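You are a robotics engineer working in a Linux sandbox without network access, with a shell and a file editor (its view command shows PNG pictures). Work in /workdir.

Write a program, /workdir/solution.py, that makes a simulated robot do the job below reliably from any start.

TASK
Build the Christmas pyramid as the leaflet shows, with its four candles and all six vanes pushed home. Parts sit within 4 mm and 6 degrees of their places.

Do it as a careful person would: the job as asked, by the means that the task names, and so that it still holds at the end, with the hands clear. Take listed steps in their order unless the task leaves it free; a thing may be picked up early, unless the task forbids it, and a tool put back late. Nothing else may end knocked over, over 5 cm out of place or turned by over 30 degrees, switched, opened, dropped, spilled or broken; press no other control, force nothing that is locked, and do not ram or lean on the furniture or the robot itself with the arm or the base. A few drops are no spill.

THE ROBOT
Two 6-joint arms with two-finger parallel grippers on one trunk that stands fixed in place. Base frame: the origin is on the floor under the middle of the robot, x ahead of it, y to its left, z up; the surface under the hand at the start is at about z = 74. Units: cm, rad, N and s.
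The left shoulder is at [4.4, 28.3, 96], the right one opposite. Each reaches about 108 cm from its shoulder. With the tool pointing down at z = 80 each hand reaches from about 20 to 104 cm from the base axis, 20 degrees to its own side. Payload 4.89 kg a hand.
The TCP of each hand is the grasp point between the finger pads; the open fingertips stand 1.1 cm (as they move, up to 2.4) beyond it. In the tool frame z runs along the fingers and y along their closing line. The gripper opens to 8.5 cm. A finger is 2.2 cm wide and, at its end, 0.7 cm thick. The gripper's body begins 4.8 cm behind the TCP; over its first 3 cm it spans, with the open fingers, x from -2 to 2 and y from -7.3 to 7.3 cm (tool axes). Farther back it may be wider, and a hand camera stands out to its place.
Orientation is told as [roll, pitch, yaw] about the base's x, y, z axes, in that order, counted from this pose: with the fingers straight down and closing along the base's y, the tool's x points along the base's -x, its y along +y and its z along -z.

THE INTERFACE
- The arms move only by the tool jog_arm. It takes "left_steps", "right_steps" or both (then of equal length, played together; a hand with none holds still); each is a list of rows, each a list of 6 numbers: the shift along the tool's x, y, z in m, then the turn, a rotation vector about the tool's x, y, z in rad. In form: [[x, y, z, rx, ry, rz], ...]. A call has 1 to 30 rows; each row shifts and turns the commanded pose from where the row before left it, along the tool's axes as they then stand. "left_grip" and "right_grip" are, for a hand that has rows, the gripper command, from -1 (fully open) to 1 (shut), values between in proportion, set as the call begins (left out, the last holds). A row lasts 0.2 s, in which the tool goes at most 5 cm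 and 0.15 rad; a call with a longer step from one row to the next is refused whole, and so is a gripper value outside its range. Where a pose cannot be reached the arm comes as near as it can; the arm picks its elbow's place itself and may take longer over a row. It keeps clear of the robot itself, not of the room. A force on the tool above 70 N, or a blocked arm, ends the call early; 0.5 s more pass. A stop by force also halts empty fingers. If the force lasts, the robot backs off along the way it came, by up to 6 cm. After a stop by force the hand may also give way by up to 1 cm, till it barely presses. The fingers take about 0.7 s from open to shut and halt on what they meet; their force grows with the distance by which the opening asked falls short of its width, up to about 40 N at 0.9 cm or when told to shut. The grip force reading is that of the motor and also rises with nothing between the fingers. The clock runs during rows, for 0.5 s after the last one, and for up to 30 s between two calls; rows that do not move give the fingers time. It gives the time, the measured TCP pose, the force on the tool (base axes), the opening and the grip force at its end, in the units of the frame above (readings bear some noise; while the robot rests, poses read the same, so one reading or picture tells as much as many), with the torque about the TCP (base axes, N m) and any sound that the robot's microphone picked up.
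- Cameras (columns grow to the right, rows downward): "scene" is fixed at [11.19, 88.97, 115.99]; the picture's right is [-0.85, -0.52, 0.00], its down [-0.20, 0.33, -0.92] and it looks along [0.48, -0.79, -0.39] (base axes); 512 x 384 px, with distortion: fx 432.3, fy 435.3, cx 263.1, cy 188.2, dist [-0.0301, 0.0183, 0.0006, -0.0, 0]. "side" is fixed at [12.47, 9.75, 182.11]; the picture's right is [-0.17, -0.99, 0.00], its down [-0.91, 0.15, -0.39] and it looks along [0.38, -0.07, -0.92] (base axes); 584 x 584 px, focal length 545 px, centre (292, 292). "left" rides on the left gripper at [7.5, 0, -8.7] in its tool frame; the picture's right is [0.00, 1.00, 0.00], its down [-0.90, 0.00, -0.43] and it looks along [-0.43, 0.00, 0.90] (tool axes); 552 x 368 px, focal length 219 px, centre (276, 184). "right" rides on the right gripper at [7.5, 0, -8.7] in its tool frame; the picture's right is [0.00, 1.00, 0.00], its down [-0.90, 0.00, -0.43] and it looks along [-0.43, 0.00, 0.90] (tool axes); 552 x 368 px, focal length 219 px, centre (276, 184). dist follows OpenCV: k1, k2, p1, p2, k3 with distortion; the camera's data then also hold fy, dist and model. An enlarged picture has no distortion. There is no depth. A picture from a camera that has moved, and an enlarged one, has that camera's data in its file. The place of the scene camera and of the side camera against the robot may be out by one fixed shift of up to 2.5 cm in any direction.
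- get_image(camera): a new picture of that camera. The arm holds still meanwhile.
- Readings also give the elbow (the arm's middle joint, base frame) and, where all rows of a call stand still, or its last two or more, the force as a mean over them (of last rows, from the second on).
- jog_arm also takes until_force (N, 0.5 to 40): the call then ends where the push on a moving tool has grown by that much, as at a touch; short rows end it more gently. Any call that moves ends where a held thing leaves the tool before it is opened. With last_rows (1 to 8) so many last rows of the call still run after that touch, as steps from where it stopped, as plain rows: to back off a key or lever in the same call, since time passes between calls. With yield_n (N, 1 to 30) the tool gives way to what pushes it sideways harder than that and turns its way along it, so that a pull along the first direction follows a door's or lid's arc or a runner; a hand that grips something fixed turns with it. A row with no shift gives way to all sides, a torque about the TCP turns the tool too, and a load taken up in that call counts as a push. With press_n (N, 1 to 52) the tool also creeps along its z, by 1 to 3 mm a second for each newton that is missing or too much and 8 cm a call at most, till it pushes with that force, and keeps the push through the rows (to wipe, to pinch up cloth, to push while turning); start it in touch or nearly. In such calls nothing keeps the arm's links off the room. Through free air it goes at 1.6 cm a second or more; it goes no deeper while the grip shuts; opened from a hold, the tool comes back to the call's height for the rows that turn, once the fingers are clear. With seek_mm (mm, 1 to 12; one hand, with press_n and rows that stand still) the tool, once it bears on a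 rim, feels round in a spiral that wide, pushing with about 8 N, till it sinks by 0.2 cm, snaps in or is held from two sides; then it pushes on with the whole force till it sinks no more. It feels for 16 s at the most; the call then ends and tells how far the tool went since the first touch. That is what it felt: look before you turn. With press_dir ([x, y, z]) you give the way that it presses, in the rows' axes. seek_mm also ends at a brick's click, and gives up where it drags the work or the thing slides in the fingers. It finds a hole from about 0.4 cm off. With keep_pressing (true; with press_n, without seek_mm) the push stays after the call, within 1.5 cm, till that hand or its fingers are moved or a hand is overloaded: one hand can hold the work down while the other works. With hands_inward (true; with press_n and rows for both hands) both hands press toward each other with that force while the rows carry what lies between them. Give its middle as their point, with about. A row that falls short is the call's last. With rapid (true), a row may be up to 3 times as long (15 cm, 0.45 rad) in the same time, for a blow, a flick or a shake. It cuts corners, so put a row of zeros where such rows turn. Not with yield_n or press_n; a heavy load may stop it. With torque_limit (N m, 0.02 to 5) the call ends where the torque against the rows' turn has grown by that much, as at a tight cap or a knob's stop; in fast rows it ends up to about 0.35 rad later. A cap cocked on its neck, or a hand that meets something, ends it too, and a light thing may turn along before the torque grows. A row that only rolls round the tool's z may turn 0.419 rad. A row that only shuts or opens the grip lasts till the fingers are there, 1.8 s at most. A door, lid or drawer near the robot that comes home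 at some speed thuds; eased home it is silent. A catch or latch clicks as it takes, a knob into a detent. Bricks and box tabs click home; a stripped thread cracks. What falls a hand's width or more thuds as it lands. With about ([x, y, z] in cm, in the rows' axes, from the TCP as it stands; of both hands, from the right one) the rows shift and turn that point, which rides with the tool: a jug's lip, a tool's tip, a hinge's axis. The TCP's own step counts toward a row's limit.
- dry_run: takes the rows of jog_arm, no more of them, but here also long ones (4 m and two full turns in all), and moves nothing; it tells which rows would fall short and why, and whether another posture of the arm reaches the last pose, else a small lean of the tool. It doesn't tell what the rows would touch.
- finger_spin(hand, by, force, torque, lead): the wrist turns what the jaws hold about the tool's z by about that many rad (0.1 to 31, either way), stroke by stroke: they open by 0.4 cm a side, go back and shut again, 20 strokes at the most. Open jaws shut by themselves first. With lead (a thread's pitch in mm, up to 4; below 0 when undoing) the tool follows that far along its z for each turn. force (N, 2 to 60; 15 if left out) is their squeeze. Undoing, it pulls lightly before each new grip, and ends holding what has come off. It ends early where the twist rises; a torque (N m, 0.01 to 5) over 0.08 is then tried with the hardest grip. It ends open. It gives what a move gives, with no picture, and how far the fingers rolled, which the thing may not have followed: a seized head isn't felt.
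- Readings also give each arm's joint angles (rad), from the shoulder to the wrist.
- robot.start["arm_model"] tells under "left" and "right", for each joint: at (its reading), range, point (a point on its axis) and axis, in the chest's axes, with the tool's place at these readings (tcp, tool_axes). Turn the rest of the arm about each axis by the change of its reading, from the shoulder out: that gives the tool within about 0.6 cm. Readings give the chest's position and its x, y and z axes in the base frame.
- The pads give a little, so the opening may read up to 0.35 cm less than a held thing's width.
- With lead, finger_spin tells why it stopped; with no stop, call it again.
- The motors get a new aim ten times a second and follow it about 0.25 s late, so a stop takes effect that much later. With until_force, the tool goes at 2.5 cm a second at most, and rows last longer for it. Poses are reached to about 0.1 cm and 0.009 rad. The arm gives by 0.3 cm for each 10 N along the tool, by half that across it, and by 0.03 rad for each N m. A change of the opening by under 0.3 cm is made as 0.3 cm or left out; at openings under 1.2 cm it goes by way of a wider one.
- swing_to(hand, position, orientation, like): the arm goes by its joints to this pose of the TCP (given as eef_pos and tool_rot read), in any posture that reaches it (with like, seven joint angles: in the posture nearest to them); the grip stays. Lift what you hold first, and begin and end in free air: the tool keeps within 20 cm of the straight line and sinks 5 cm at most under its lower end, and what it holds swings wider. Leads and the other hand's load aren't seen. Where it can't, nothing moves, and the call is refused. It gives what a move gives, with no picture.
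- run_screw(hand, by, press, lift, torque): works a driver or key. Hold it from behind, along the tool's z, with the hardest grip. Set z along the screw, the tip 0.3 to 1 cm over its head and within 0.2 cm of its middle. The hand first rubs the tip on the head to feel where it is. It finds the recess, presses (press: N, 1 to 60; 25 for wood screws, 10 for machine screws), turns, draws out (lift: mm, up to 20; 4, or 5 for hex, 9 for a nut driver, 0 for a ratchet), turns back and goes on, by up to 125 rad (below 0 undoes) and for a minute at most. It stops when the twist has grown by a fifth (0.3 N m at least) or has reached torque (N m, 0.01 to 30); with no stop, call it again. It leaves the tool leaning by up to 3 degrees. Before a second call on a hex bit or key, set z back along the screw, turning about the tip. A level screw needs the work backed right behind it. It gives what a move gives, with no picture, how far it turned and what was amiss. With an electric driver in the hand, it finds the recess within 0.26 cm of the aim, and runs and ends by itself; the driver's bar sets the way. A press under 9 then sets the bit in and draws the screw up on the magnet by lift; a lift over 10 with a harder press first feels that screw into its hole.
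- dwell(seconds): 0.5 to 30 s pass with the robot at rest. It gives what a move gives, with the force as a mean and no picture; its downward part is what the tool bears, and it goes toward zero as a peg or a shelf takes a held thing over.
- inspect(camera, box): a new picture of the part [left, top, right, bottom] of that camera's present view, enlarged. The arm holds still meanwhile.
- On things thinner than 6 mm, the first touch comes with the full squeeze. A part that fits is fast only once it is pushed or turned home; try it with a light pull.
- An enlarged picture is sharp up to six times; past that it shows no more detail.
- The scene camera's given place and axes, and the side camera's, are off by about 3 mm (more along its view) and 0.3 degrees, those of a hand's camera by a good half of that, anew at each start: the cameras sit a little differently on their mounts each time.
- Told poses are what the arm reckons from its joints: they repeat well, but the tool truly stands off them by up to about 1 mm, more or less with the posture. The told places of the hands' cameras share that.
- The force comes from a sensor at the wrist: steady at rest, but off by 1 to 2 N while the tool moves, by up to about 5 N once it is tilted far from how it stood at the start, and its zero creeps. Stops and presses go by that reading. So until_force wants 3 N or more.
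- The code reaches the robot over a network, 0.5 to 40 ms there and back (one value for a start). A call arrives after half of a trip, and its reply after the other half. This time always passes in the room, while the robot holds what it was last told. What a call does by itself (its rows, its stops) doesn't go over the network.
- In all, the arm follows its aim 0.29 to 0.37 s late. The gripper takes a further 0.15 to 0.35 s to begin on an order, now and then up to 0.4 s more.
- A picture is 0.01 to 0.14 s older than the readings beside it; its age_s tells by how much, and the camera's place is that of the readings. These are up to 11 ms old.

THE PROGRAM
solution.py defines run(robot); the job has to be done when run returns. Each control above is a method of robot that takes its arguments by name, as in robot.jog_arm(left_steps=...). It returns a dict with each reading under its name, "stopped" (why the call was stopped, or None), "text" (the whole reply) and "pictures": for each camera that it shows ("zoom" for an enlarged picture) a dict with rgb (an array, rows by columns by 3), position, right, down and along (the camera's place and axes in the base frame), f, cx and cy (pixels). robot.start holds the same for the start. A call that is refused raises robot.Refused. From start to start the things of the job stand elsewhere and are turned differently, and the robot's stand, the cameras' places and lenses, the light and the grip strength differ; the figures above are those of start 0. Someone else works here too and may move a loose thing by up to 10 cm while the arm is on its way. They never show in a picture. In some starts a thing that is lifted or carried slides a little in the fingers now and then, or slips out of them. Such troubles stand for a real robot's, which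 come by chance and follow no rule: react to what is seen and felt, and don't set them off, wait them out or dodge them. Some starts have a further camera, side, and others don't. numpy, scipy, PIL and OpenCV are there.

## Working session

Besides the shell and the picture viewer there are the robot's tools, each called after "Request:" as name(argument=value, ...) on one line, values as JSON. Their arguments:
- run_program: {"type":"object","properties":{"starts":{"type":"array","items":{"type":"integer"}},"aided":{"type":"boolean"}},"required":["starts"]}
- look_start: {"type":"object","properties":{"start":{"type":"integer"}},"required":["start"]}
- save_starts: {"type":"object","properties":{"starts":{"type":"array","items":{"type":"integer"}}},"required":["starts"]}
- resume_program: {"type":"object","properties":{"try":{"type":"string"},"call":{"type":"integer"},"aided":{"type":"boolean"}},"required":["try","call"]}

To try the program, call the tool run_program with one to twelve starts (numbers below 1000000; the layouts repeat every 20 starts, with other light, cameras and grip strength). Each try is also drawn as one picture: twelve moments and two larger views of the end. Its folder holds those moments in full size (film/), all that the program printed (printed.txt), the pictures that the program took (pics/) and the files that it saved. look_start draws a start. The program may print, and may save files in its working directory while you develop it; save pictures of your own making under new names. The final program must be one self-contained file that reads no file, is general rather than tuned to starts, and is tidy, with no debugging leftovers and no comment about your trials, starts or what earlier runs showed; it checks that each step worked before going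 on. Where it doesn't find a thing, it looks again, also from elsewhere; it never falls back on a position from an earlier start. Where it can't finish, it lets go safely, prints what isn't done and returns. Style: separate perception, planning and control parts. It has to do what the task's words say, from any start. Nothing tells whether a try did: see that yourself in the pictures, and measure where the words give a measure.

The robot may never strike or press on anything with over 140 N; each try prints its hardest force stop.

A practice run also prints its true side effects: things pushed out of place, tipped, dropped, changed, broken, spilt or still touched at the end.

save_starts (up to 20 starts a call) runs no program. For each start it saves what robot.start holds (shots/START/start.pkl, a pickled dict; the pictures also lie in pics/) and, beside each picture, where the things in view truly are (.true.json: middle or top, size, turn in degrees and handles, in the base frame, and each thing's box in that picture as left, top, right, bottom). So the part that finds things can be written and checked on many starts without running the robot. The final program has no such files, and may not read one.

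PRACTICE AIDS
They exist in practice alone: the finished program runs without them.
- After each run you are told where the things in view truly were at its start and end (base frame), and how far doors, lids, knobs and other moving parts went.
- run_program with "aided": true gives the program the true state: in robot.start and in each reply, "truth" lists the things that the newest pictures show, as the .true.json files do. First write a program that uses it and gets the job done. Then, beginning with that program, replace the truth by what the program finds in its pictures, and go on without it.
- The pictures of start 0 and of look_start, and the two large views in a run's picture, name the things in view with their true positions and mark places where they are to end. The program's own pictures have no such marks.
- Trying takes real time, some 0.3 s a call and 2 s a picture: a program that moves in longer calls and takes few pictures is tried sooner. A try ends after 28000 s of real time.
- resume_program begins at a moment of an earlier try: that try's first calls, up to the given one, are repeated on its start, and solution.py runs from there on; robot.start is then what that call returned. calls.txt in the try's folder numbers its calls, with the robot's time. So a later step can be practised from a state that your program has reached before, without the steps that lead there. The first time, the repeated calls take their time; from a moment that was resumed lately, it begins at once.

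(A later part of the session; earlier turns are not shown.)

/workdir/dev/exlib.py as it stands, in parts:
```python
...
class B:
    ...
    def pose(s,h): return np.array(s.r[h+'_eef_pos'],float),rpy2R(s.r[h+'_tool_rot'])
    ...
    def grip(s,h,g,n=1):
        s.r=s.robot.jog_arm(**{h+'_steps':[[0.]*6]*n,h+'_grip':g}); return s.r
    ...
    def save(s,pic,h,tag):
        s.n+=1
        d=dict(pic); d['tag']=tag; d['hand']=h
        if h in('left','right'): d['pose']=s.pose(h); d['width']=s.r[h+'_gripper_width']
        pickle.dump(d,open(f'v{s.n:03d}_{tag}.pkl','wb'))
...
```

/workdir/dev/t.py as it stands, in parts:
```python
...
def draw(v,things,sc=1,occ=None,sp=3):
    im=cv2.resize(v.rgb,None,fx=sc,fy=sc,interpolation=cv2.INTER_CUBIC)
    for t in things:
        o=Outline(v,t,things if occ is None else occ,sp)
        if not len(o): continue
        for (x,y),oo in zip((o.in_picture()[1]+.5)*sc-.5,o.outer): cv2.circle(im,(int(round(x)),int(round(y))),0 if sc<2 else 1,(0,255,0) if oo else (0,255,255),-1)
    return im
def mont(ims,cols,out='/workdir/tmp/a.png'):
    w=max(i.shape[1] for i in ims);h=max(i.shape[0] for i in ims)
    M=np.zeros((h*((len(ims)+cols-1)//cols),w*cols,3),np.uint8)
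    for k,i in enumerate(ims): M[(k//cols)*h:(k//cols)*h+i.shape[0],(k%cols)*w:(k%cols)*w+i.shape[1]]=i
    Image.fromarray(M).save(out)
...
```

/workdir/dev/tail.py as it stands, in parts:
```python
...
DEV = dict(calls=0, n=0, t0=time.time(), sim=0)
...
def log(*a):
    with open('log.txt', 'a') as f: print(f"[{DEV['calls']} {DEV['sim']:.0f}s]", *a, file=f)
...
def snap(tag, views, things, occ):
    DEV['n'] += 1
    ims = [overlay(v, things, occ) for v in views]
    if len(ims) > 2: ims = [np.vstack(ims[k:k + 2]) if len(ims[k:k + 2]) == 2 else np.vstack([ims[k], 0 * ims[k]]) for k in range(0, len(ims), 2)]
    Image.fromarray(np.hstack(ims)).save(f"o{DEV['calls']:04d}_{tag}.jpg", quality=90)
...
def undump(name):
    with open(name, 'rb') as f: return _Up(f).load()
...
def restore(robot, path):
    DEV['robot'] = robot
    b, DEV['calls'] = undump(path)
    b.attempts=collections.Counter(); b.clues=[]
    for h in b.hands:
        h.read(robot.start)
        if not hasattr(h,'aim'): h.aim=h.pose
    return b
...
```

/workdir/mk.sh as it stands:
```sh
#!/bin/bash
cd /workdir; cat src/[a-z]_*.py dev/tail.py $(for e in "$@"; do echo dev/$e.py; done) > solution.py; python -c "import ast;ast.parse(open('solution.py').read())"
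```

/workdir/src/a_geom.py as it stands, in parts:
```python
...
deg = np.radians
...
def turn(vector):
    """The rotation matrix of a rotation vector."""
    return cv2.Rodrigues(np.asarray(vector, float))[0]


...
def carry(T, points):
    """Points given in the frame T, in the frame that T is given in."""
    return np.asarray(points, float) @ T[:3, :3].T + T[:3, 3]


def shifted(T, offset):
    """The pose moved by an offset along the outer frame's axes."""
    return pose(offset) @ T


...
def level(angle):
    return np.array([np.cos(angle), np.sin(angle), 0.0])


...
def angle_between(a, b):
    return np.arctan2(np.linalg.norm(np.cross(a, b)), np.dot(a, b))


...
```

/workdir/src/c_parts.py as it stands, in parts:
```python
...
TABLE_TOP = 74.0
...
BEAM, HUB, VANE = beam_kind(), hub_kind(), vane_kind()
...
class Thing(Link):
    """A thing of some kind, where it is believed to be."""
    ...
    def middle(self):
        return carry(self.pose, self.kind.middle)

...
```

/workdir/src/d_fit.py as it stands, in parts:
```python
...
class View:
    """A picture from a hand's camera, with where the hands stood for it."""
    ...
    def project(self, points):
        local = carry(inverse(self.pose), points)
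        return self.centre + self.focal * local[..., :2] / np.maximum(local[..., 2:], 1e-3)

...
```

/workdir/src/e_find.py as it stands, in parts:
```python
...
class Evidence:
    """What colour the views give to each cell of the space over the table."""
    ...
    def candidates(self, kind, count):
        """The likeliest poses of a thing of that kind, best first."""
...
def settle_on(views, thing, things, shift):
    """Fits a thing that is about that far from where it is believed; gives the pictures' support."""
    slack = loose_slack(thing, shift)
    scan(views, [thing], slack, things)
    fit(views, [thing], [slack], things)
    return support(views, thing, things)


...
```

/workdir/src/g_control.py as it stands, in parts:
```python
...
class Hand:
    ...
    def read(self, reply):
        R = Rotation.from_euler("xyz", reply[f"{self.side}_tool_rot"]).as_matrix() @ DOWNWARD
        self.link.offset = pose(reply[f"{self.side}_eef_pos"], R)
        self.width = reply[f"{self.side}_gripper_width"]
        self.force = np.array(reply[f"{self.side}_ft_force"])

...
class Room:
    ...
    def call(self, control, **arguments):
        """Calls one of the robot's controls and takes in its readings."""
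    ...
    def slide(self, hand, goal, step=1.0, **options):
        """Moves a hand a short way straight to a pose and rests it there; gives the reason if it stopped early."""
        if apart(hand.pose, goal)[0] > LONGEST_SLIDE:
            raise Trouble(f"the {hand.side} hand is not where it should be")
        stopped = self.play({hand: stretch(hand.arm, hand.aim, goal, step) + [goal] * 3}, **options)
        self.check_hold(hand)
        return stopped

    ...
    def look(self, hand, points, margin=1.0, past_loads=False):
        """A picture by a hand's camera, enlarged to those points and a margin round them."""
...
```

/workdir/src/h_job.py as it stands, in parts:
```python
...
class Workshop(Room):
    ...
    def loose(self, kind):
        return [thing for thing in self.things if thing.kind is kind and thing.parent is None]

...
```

View /workdir/tmp/a.png

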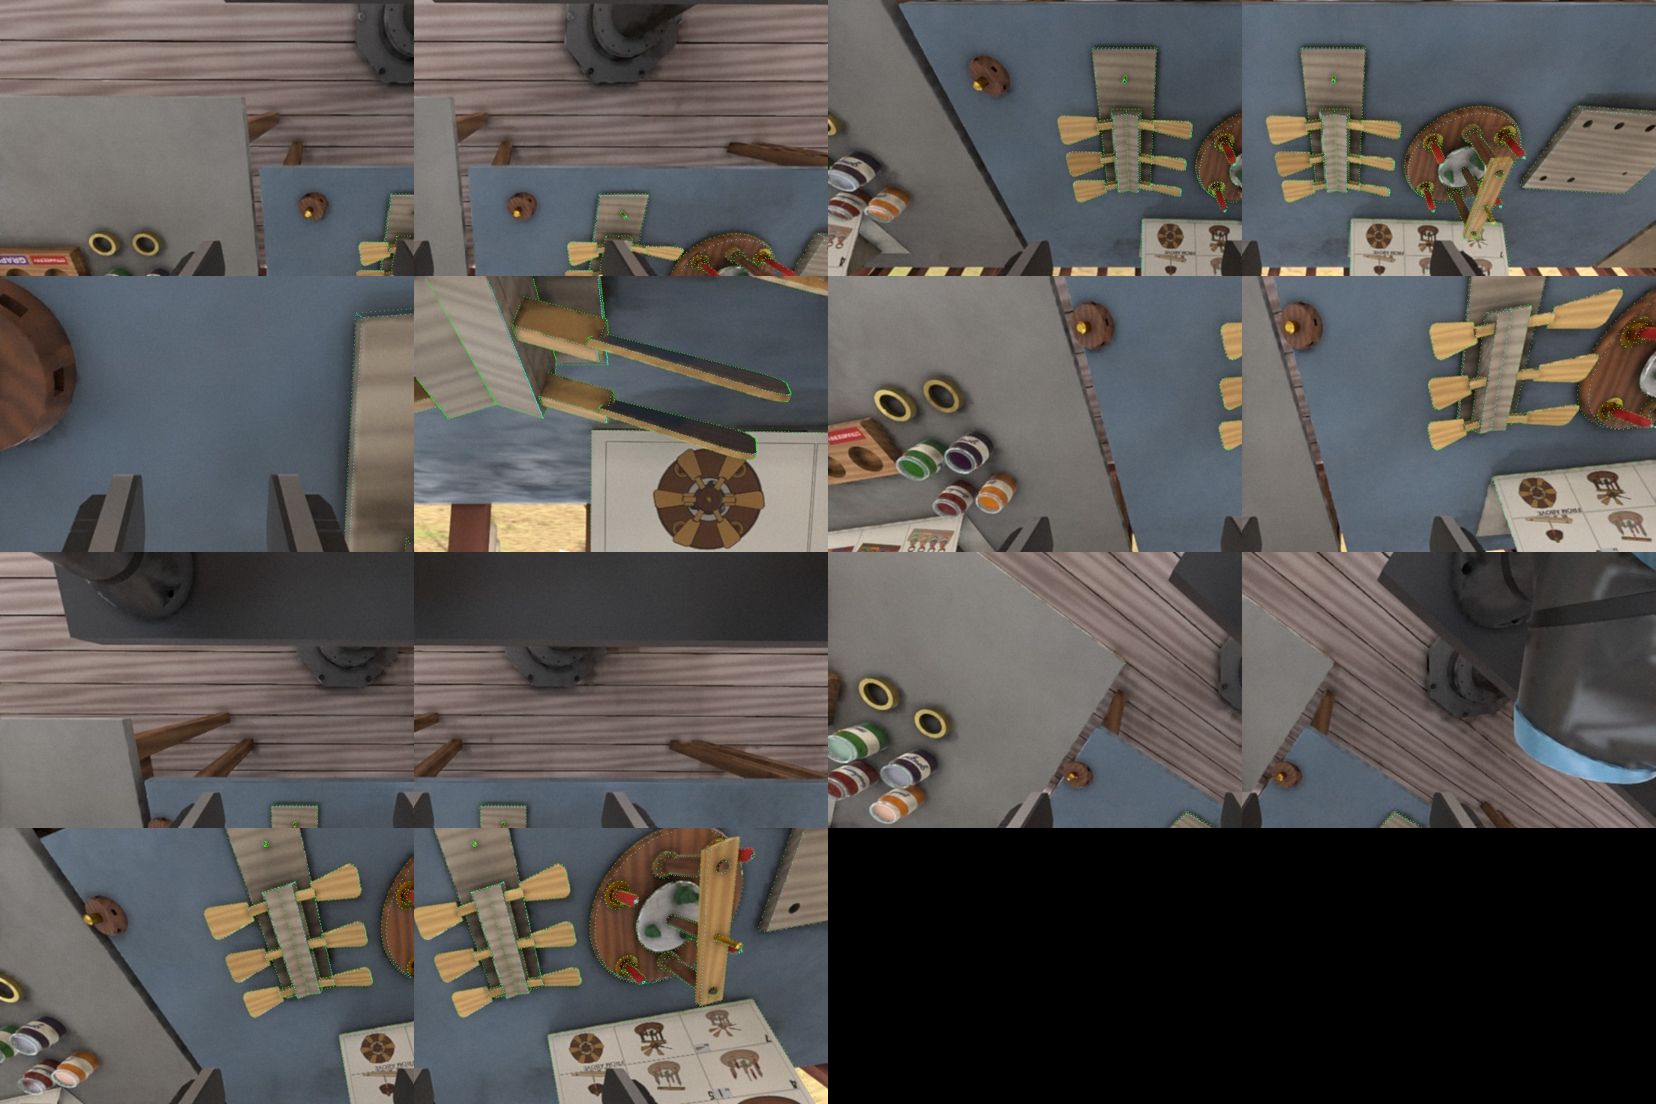

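```bash
cd /workdir && cat > tmp/hub.py <<'EOF'
exec(open('/workdir/dev/t.py').read())
views,things=undump('runs/040_start373/k0349.pkl')
b=np.array(Image.open('runs/040_start373/o0310_survey.jpg'))
tiles=[b[r*368:(r+1)*368,c*552:(c+1)*552] for c in range(b.shape[1]//552) for r in range(2)]
import copy
def re(v,im):
    w=copy.copy(v); w.__dict__.pop('edge_distance',0); w.__setstate__({**w.__getstate__(),'rgb':im.copy()}); return w
old=[re(v,t) for v,t in zip(views,tiles)]
fv,ft,fp,c=undump('runs/040_start373/f0298.pkl')
ims=[]
for name,vs in (('545a',old[2:3]),('545b',old[3:4]),('550',old[6:7]),('545+550',old[2:4]+old[6:7]),('all8',old),('all8+clue',old+fv[1:]),('635a',views[2:3]),('639',views[6:7]),('635+639',views)):
    tried=[Thing(HUB,T) for T in Evidence(vs,things).candidates(HUB,8)]
    pre=[t.middle.round(1) for t in tried]
    sc=[settle_on(vs,t,things,0.6) for t in tried]
    k=int(np.argmax(sc)); t=tried[k]
    print(name,round(sc[k],2),t.middle.round(1),'tilt',round(np.degrees(angle_between(t.pose[:3,2],Z))),'first cand',pre[0],np.round(sc,2))
    v=vs[-1] if len(vs)<4 else vs[6]
    p=np.clip(v.project(t.middle),60,v.size-60).astype(int)
    ims.append(draw(v,[t],3,things)[3*p[1]-180:3*p[1]+180,3*p[0]-180:3*p[0]+180])
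mont(ims,5)
EOF
python tmp/hub.py
```

```text
545a 0.44 [ 50.1 -41.4  76.7] tilt 26 first cand [ 50. -42.  77.] [0.31 0.32 0.39 0.44 0.33 0.33 0.32 0.34]
545b 0.35 [ 50.4 -41.4  77.5] tilt 22 first cand [ 50. -42.  77.] [0.23 0.3  0.22 0.33 0.29 0.35 0.27 0.21]
550 0.37 [ 51.7 -41.9  76.7] tilt 26 first cand [ 51.5 -41.5  76.9] [0.32 0.27 0.27 0.2  0.22 0.3  0.37 0.37]
545+550 0.37 [ 50.7 -41.5  76.8] tilt 23 first cand [ 51.  -41.5  76.9] [0.36 0.29 0.26 0.33 0.32 0.28 0.37 0.25]
all8 0.37 [ 50.7 -41.5  76.8] tilt 23 first cand [ 51.  -41.5  76.9] [0.36 0.29 0.26 0.33 0.32 0.28 0.37 0.25]
all8+clue 0.35 [ 50.7 -41.5  76.7] tilt 23 first cand [ 50.5 -41.   76.8] [0.31 0.32 0.34 0.27 0.31 0.2  0.25 0.35]
635a 0.49 [ 52.6 -50.1  76.7] tilt 9 first cand [ 51.5 -49.5  78.8] [0.36 0.43 0.4  0.32 0.39 0.46 0.49 0.37]
639 0.4 [ 52.4 -48.3  77.3] tilt 4 first cand [ 52.5 -48.   76.9] [0.29 0.22 0.38 0.32 0.29 0.29 0.4  0.33]
635+639 0.38 [ 53.  -50.2  76.1] tilt 146 first cand [ 53.  -50.   76.3] [0.36 0.32 0.38 0.37 0.37 0.33 0.36 0.38]
```

View /workdir/tmp/a.png

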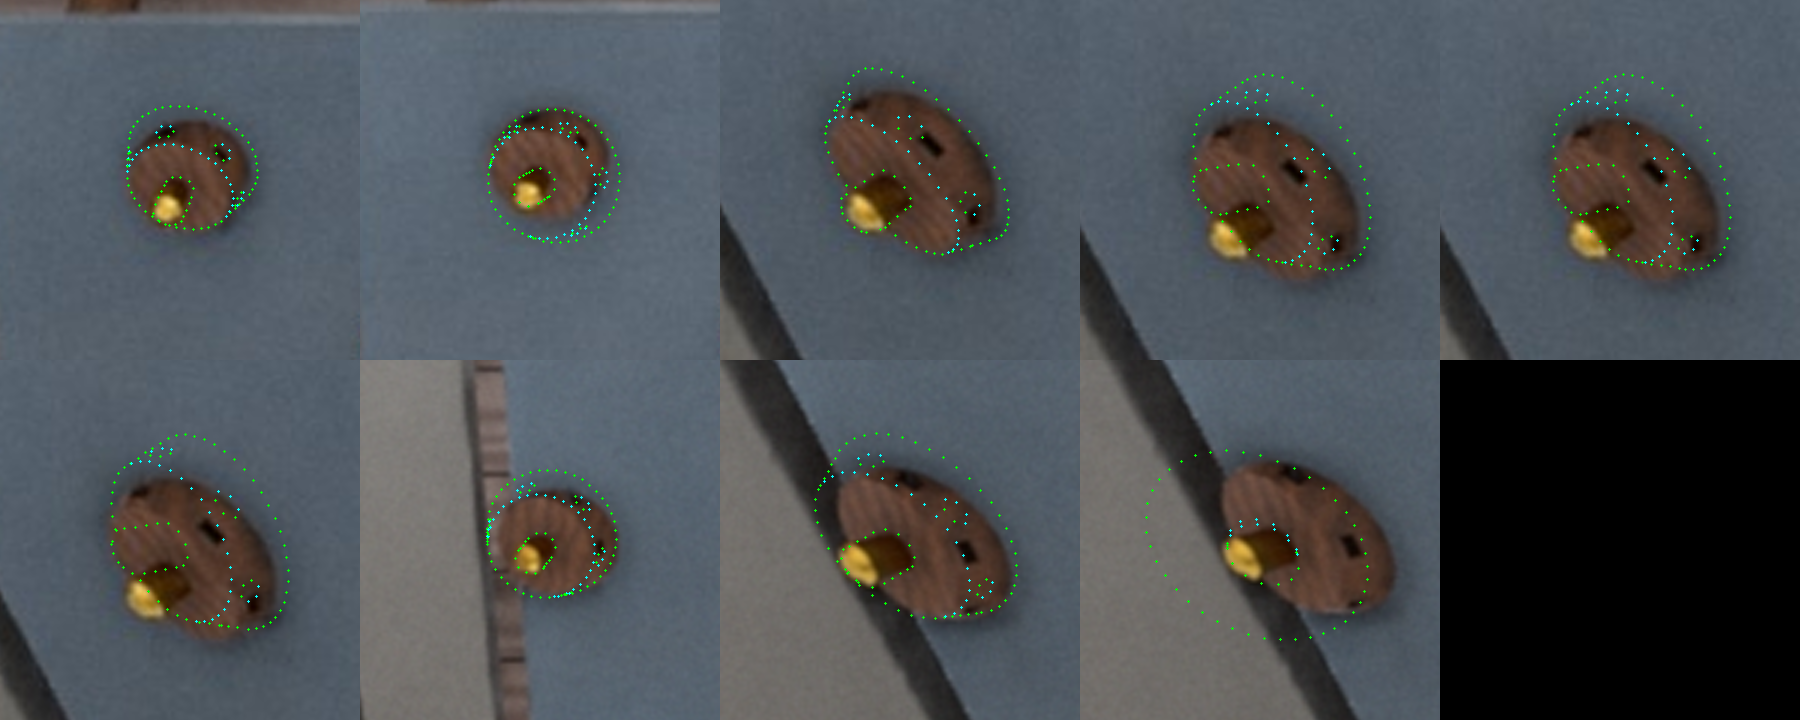

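```bash
cd /workdir && cat > dev/exp.py <<'EOF'
@guarded
def run(robot):
    b = restore(robot, '/workdir/runs/040_start373/ck_0294.pkl')
    hand = b.hands[1]
    for h in b.hands: h.aim = h.pose
    ims = []
    def tell():
        r = b.call('get_image', camera='right')
        t = [x for x in r['truth'] if 'hub' in x['name']] if isinstance(r['truth'], list) else r['truth']
        log(r.get('time'), str(t)[:420])
        ims.append(r['pictures']['right']['rgb'])
    tell()
    b.slide(hand, shifted(hand.pose, (0, -6, 6)))
    for k in range(11):
        tell(); b.call('dwell', seconds=1 if k < 3 else 4)
    Image.fromarray(np.vstack([np.hstack(ims[3 * r:3 * r + 3]) for r in range(4)])).save('a.jpg')
EOF
./mk.sh exp
```

```text
(no output)
```

Request:
resume_program(try="040_start373", call=298, aided=true)

```text
start 373: the program ran to its end; ended at 582 s after 24 calls; force stops 0; side effects: none; picture: runs/041_start373/film.png
truly, at the start (base frame, cm): pyramid base middle [68.9, 6.5, 75.7], turned -174.0 degrees; pyramid turntable middle [71.7, 43.3, 83.0], turned 176.0 degrees; turned pillar middle [73.4, 32.7, 81.3], turned 176.0 degrees; turned pillar middle [73.0, 26.2, 81.3], turned 176.0 degrees; thin candle middle [61.3, 45.5, 78.3], turned 176.0 degrees; thin candle middle [60.9, 39.3, 78.3], turned 176.0 degrees; thin candle middle [60.4, 33.2, 78.3], turned 176.0 degrees; thin candle middle [60.0, 27.0, 78.3], turned 176.0 degrees; cross beam middle [51.6, 32.3, 74.6], turned -82.0 degrees; rotor hub middle [51.3, -30.6, 76.7], turned -96.0 degrees; rotor vane middle [59.5, -14.0, 78.0], turned 90.0 degrees; rotor vane middle [66.7, -14.0, 78.0], turned 90.0 degrees; rotor vane middle [73.9, -14.0, 78.0], turned 90.0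 degrees; rotor vane middle [59.5, -26.0, 78.0], turned -90.0 degrees; rotor vane middle [66.7, -26.0, 78.0], turned -90.0 degrees; rotor vane middle [73.9, -26.0, 78.0], turned -90.0 degrees
truly, at the end (base frame, cm): pyramid base middle [69.0, 6.4, 75.7], turned -174.0 degrees; pyramid turntable middle [69.0, 6.4, 84.2], turned 144.0 degrees; turned pillar middle [76.4, 7.2, 82.5], turned 149.0 degrees; turned pillar middle [61.5, 5.6, 82.5], turned 105.0 degrees; thin candle middle [74.2, 13.8, 79.5], turned 70.0 degrees; thin candle middle [75.7, 0.3, 79.5], turned -113.0 degrees; thin candle middle [62.3, 12.5, 79.5], turned 62.0 degrees; thin candle middle [63.8, -1.0, 79.5], turned 134.0 degrees; cross beam middle [69.0, 6.4, 88.1], turned 6.0 degrees; rotor hub middle [54.4, -50.2, 74.4], turned -150.0 degrees; rotor vane middle [59.5, -14.0, 78.0], turned 90.0 degrees; rotor vane middle [66.7, -14.0, 78.0], turned 90.0 degrees; rotor vane middle [73.9, -14.0, 78.0], turned 90.0 degrees; rotor vane middle [59.5, -26.0, 78.0], turned -90.0 degrees; rotor vane middle [66.7, -26.0, 78.0], turned -90.0 degrees; rotor vane middle [73.9, -26.0, 78.0], turned -90.0 degrees
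```

```bash
cd /workdir && cat runs/041_start373/log.txt
```

```text
[295 0s] None [{'name': 'rotor hub', 'centre': [49.1, -38.7, 75.3], 'size': [6.9, 6.9, 5.4], 'yaw': -100.0, 'tilt': 0, 'foot_top_z': [72.6, 78.0]}]
[297 541s] None [{'name': 'rotor hub', 'centre': [50.3, -40.2, 74.4], 'size': [6.9, 6.9, 5.4], 'yaw': -104.0, 'tilt': 19, 'foot_top_z': [70.3, 78.6]}]
[299 543s] None [{'name': 'rotor hub', 'centre': [50.8, -40.7, 74.5], 'size': [6.9, 6.9, 5.4], 'yaw': -106.0, 'tilt': 20, 'foot_top_z': [70.3, 78.7]}]
[301 544s] None [{'name': 'rotor hub', 'centre': [51.3, -41.3, 74.5], 'size': [6.9, 6.9, 5.4], 'yaw': -108.0, 'tilt': 20, 'foot_top_z': [70.3, 78.7]}]
[303 546s] None [{'name': 'rotor hub', 'centre': [51.7, -41.8, 74.5], 'size': [6.9, 6.9, 5.4], 'yaw': -110.0, 'tilt': 19, 'foot_top_z': [70.4, 78.6]}]
[305 550s] None [{'name': 'rotor hub', 'centre': [52.9, -43.7, 74.5], 'size': [6.9, 6.9, 5.4], 'yaw': -115.0, 'tilt': 19, 'foot_top_z': [70.3, 78.7]}]
[307 555s] None [{'name': 'rotor hub', 'centre': [53.9, -45.5, 74.5], 'size': [6.9, 6.9, 5.4], 'yaw': -120.0, 'tilt': 18, 'foot_top_z': [70.5, 78.6]}]
[309 560s] None [{'name': 'rotor hub', 'centre': [54.8, -47.5, 74.4], 'size': [6.9, 6.9, 5.4], 'yaw': -126.0, 'tilt': 18, 'foot_top_z': [70.3, 78.5]}]
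[311 564s] None [{'name': 'rotor hub', 'centre': [55.3, -50.3, 74.0], 'size': [6.9, 6.9, 5.4], 'yaw': -139.0, 'tilt': 44, 'foot_top_z': [68.7, 79.4]}]
[313 569s] None [{'name': 'rotor hub', 'centre': [54.5, -50.3, 74.4], 'size': [6.9, 6.9, 5.4], 'yaw': -144.0, 'tilt': 25, 'foot_top_z': [69.9, 78.9]}]
[315 573s] None [{'name': 'rotor hub', 'centre': [54.6, -50.2, 74.4], 'size': [6.9, 6.9, 5.4], 'yaw': -150.0, 'tilt': 20, 'foot_top_z': [70.2, 78.6]}]
[317 578s] None [{'name': 'rotor hub', 'centre': [54.5, -50.2, 74.5], 'size': [6.9, 6.9, 5.4], 'yaw': -150.0, 'tilt': 20, 'foot_top_z': [70.3, 78.7]}]
```

```bash
cd /workdir && cat > dev/exp.py <<'EOF'
_sees = View.sees
View.sees = lambda v, p, t: _sees(v, p, t) & (p[:, 2] > TABLE_TOP)
@guarded
def run(robot):
    b = restore(robot, '/workdir/runs/040_start373/ck_0294.pkl')
    hand = b.hands[1]
    for h in b.hands: h.aim = h.pose
    hub = b.loose(HUB)[0]
    def tell():
        r = b.call('get_image', camera='right')
        t = [x for x in r['truth'] if 'hub' in x['name']][0]
        log(t); return np.array(t['centre'])
    b.slide(hand, shifted(hand.pose, (0, -6, 3)))
    c = tell()
    b.slide(hand, pose((c[0] + 1.5, c[1] - 2, 83.5), hand.pose[:3, :3]))
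    def meas():
        c = tell(); t = DEV['sim']
        v = b.look(hand, c[None], 5.0); best = (-1,)
        for a in range(0, 360, 45):
            hub.offset = pose(c, turn(level(deg(a)) * deg(19))) @ pose(-HUB.middle)
            s = settle_on([v], hub, [], 0.3)
            if s > best[0]: best = (s, hub.offset)
        hub.offset = best[1]; log('fit', best[0], hub.middle, hub.pose[:3, 2]); snap('hub', [v], [hub], [])
        return carry(hub.pose, 4.5 * Z)
    k = meas()
    R = hand.pose[:3, :3]
    b.grip(hand, 5)
    k = meas() + np.array([0.3, -0.4, 0]) * 4
    b.slide(hand, pose(k + 4 * Z, R)); b.slide(hand, pose(k + 1.8 * Z, R), 0.8)
    f0 = hand.force.copy()
    b.grip(hand, 0); log('width', hand.width, hand.force - f0); tell()
    for i in range(10):
        s = b.slide(hand, shifted(hand.aim, 0.5 * Z), 0.3)
        log('up', hand.pose[:3, 3], hand.force - f0, hand.width, s); tell()
    snap('end', [b.look(hand, hand.pose[None, :3, 3], 6)], [], [])
EOF
./mk.sh exp
```

```text
(no output)
```

Request:
resume_program(try="040_start373", call=298, aided=true)

```text
start 373: the program ran to its end; ended at 572 s after 33 calls; force stops 1, the hardest at 92 N; side effects: py hub is still touched; picture: runs/042_start373/film.png
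truly, at the start (base frame, cm): pyramid base middle [68.9, 6.5, 75.7], turned -174.0 degrees; pyramid turntable middle [71.7, 43.3, 83.0], turned 176.0 degrees; turned pillar middle [73.4, 32.7, 81.3], turned 176.0 degrees; turned pillar middle [73.0, 26.2, 81.3], turned 176.0 degrees; thin candle middle [61.3, 45.5, 78.3], turned 176.0 degrees; thin candle middle [60.9, 39.3, 78.3], turned 176.0 degrees; thin candle middle [60.4, 33.2, 78.3], turned 176.0 degrees; thin candle middle [60.0, 27.0, 78.3], turned 176.0 degrees; cross beam middle [51.6, 32.3, 74.6], turned -82.0 degrees; rotor hub middle [51.3, -30.6, 76.7], turned -96.0 degrees; rotor vane middle [59.5, -14.0, 78.0], turned 90.0 degrees; rotor vane middle [66.7, -14.0, 78.0], turned 90.0 degrees; rotor vane middle [73.9, -14.0, 78.0], turned 90.0 degrees; rotor vane middle [59.5, -26.0, 78.0], turned -90.0 degrees; rotor vane middle [66.7, -26.0, 78.0], turned -90.0 degrees; rotor vane middle [73.9, -26.0, 78.0], turned -90.0 degrees
truly, at the end (base frame, cm): pyramid base middle [69.0, 6.4, 75.7], turned -174.0 degrees; pyramid turntable middle [69.0, 6.4, 84.2], turned 144.0 degrees; turned pillar middle [76.4, 7.2, 82.5], turned 149.0 degrees; turned pillar middle [61.5, 5.6, 82.5], turned 105.0 degrees; thin candle middle [74.2, 13.8, 79.5], turned 70.0 degrees; thin candle middle [75.7, 0.3, 79.5], turned -113.0 degrees; thin candle middle [62.3, 12.5, 79.5], turned 62.0 degrees; thin candle middle [63.8, -1.0, 79.5], turned 134.0 degrees; cross beam middle [69.0, 6.4, 88.1], turned 6.0 degrees; rotor hub middle [52.6, -43.8, 80.8], turned -114.0 degrees; rotor vane middle [59.5, -14.0, 78.0], turned 90.0 degrees; rotor vane middle [66.7, -14.0, 78.0], turned 90.0 degrees; rotor vane middle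 [73.9, -14.0, 78.0], turned 90.0 degrees; rotor vane middle [59.5, -26.0, 78.0], turned -90.0 degrees; rotor vane middle [66.7, -26.0, 78.0], turned -90.0 degrees; rotor vane middle [73.9, -26.0, 78.0], turned -90.0 degrees
```

```bash
cd /workdir && cut -c1-200 runs/042_start373/log.txt; ls runs/042_start373
```

```text
[296 541s] {'name': 'rotor hub', 'centre': [50.2, -40.0, 74.4], 'size': [6.9, 6.9, 5.4], 'yaw': -104.0, 'tilt': 19, 'foot_top_z': [70.3, 78.5]}
[298 544s] {'name': 'rotor hub', 'centre': [51.1, -41.0, 74.4], 'size': [6.9, 6.9, 5.4], 'yaw': -107.0, 'tilt': 19, 'foot_top_z': [70.3, 78.6]}
[299 544s] fit 0.8304093567251462 [ 50.951 -41.047  74.342] [ 0.182 -0.287  0.941]
[301 545s] {'name': 'rotor hub', 'centre': [51.6, -41.7, 74.5], 'size': [6.9, 6.9, 5.4], 'yaw': -109.0, 'tilt': 20, 'foot_top_z': [70.2, 78.7]}
[302 545s] fit 0.8224852071005917 [ 51.484 -41.735  74.34 ] [ 0.177 -0.298  0.938]
[304 551s]   [stop] stopped in row 7 (right hand): the force on the tool passed its limit at 92 N (the readings are from after the stop); the commanded pose is now the measured one
[305 552s] width 1.49 [-2.4 -0.4 13.8]
[306 552s] {'name': 'rotor hub', 'centre': [52.7, -43.8, 76.7], 'size': [6.9, 6.9, 5.4], 'yaw': -114.0, 'tilt': 0, 'foot_top_z': [74.0, 79.4]}
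[307 554s] up [ 53.12 -43.89  79.6 ] [ 0.  -1.3  1.7] 1.49 None
[308 554s] {'name': 'rotor hub', 'centre': [52.7, -43.8, 76.7], 'size': [6.9, 6.9, 5.4], 'yaw': -114.0, 'tilt': 0, 'foot_top_z': [74.0, 79.4]}
[309 556s] up [ 53.13 -43.89  79.73] [-0.7  0.1 -6.2] 1.49 None
[310 556s] {'name': 'rotor hub', 'centre': [52.7, -43.8, 76.8], 'size': [6.9, 6.9, 5.4], 'yaw': -114.0, 'tilt': 1, 'foot_top_z': [74.1, 79.6]}
[311 558s] up [ 53.11 -43.89  80.21] [-0.7  0.1 -6.5] 1.49 None
[312 558s] {'name': 'rotor hub', 'centre': [52.7, -43.8, 77.3], 'size': [6.9, 6.9, 5.4], 'yaw': -114.0, 'tilt': 1, 'foot_top_z': [74.6, 80.1]}
[313 560s] up [ 53.12 -43.89  80.79] [-0.7  0.5 -6.5] 1.49 None
[314 560s] {'name': 'rotor hub', 'centre': [52.7, -43.8, 77.9], 'size': [6.9, 6.9, 5.4], 'yaw': -114.0, 'tilt': 1, 'foot_top_z': [75.1, 80.6]}
[315 562s] up [ 53.13 -43.87  81.21] [-0.9  0.7 -7.2] 1.49 None
[316 562s] {'name': 'rotor hub', 'centre': [52.7, -43.8, 78.3], 'size': [6.9, 6.9, 5.4], 'yaw': -114.0, 'tilt': 1, 'foot_top_z': [75.6, 81.1]}
[317 564s] up [ 53.12 -43.89  81.72] [-0.7  1.1 -6.6] 1.49 None
[318 564s] {'name': 'rotor hub', 'centre': [52.6, -43.8, 78.8], 'size': [6.9, 6.9, 5.4], 'yaw': -114.0, 'tilt': 1, 'foot_top_z': [76.1, 81.5]}
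[319 566s] up [ 53.12 -43.87  82.23] [-0.9  0.7 -7.1] 1.49 None
[320 566s] {'name': 'rotor hub', 'centre': [52.7, -43.8, 79.3], 'size': [6.9, 6.9, 5.4], 'yaw': -114.0, 'tilt': 1, 'foot_top_z': [76.6, 82.1]}
[321 568s] up [ 53.11 -43.88  82.73] [-0.4  0.5 -6.6] 1.49 None
[322 568s] {'name': 'rotor hub', 'centre': [52.6, -43.8, 79.8], 'size': [6.9, 6.9, 5.4], 'yaw': -114.0, 'tilt': 1, 'foot_top_z': [77.1, 82.5]}
[323 570s] up [ 53.11 -43.87  83.18] [-0.7  0.7 -6.8] 1.49 None
[324 570s] {'name': 'rotor hub', 'centre': [52.7, -43.8, 80.3], 'size': [6.9, 6.9, 5.4], 'yaw': -114.0, 'tilt': 1, 'foot_top_z': [77.5, 83.0]}
[325 572s] up [ 53.1  -43.89  83.69] [-0.4  0.2 -6.5] 1.49 None
[326 572s] {'name': 'rotor hub', 'centre': [52.6, -43.8, 80.8], 'size': [6.9, 6.9, 5.4], 'yaw': -114.0, 'tilt': 1, 'foot_top_z': [78.0, 83.5]}
calls.txt
film
film.png
log.txt
o0299_hub.jpg
o0302_hub.jpg
o0327_end.jpg
pics
printed.txt
solution.py
```

```bash
cd /workdir && ls src dev && wc -l src/* && cat build.sh mk.sh && awk 'length>120' src/* | wc -l
```

```text
dev:
chk.py
colours.py
drops.py
e1.py
e2.py
e3.py
e4.py
ex1.py
ex2.py
ex3.py
ex4.py
ex5.py
exlib.py
exp.py
full.py
kin.py
m_all.py
m_all2.py
m_base.py
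m_parts.py
m_r.py
m_r2.py
mont.py
put.py
shapefit.py
sub.py
sum.sh
t.py
t_search.py
t_stock.py
tail.py
v1.py
v2.py
v3.py
v4.py
v5.py
why.py

src:
a_geom.py
b_shape.py
c_parts.py
d_fit.py
e_find.py
f_plan.py
g_control.py
h_job.py
   122 src/a_geom.py
   144 src/b_shape.py
   273 src/c_parts.py
   206 src/d_fit.py
   411 src/e_find.py
   413 src/f_plan.py
   184 src/g_control.py
   423 src/h_job.py
  2176 total
#!/bin/bash
cd /workdir; cat src/[a-z]_*.py > ${1:-solution.py}
#!/bin/bash
cd /workdir; cat src/[a-z]_*.py dev/tail.py $(for e in "$@"; do echo dev/$e.py; done) > solution.py; python -c "import ast;ast.parse(open('solution.py').read())"
0
```

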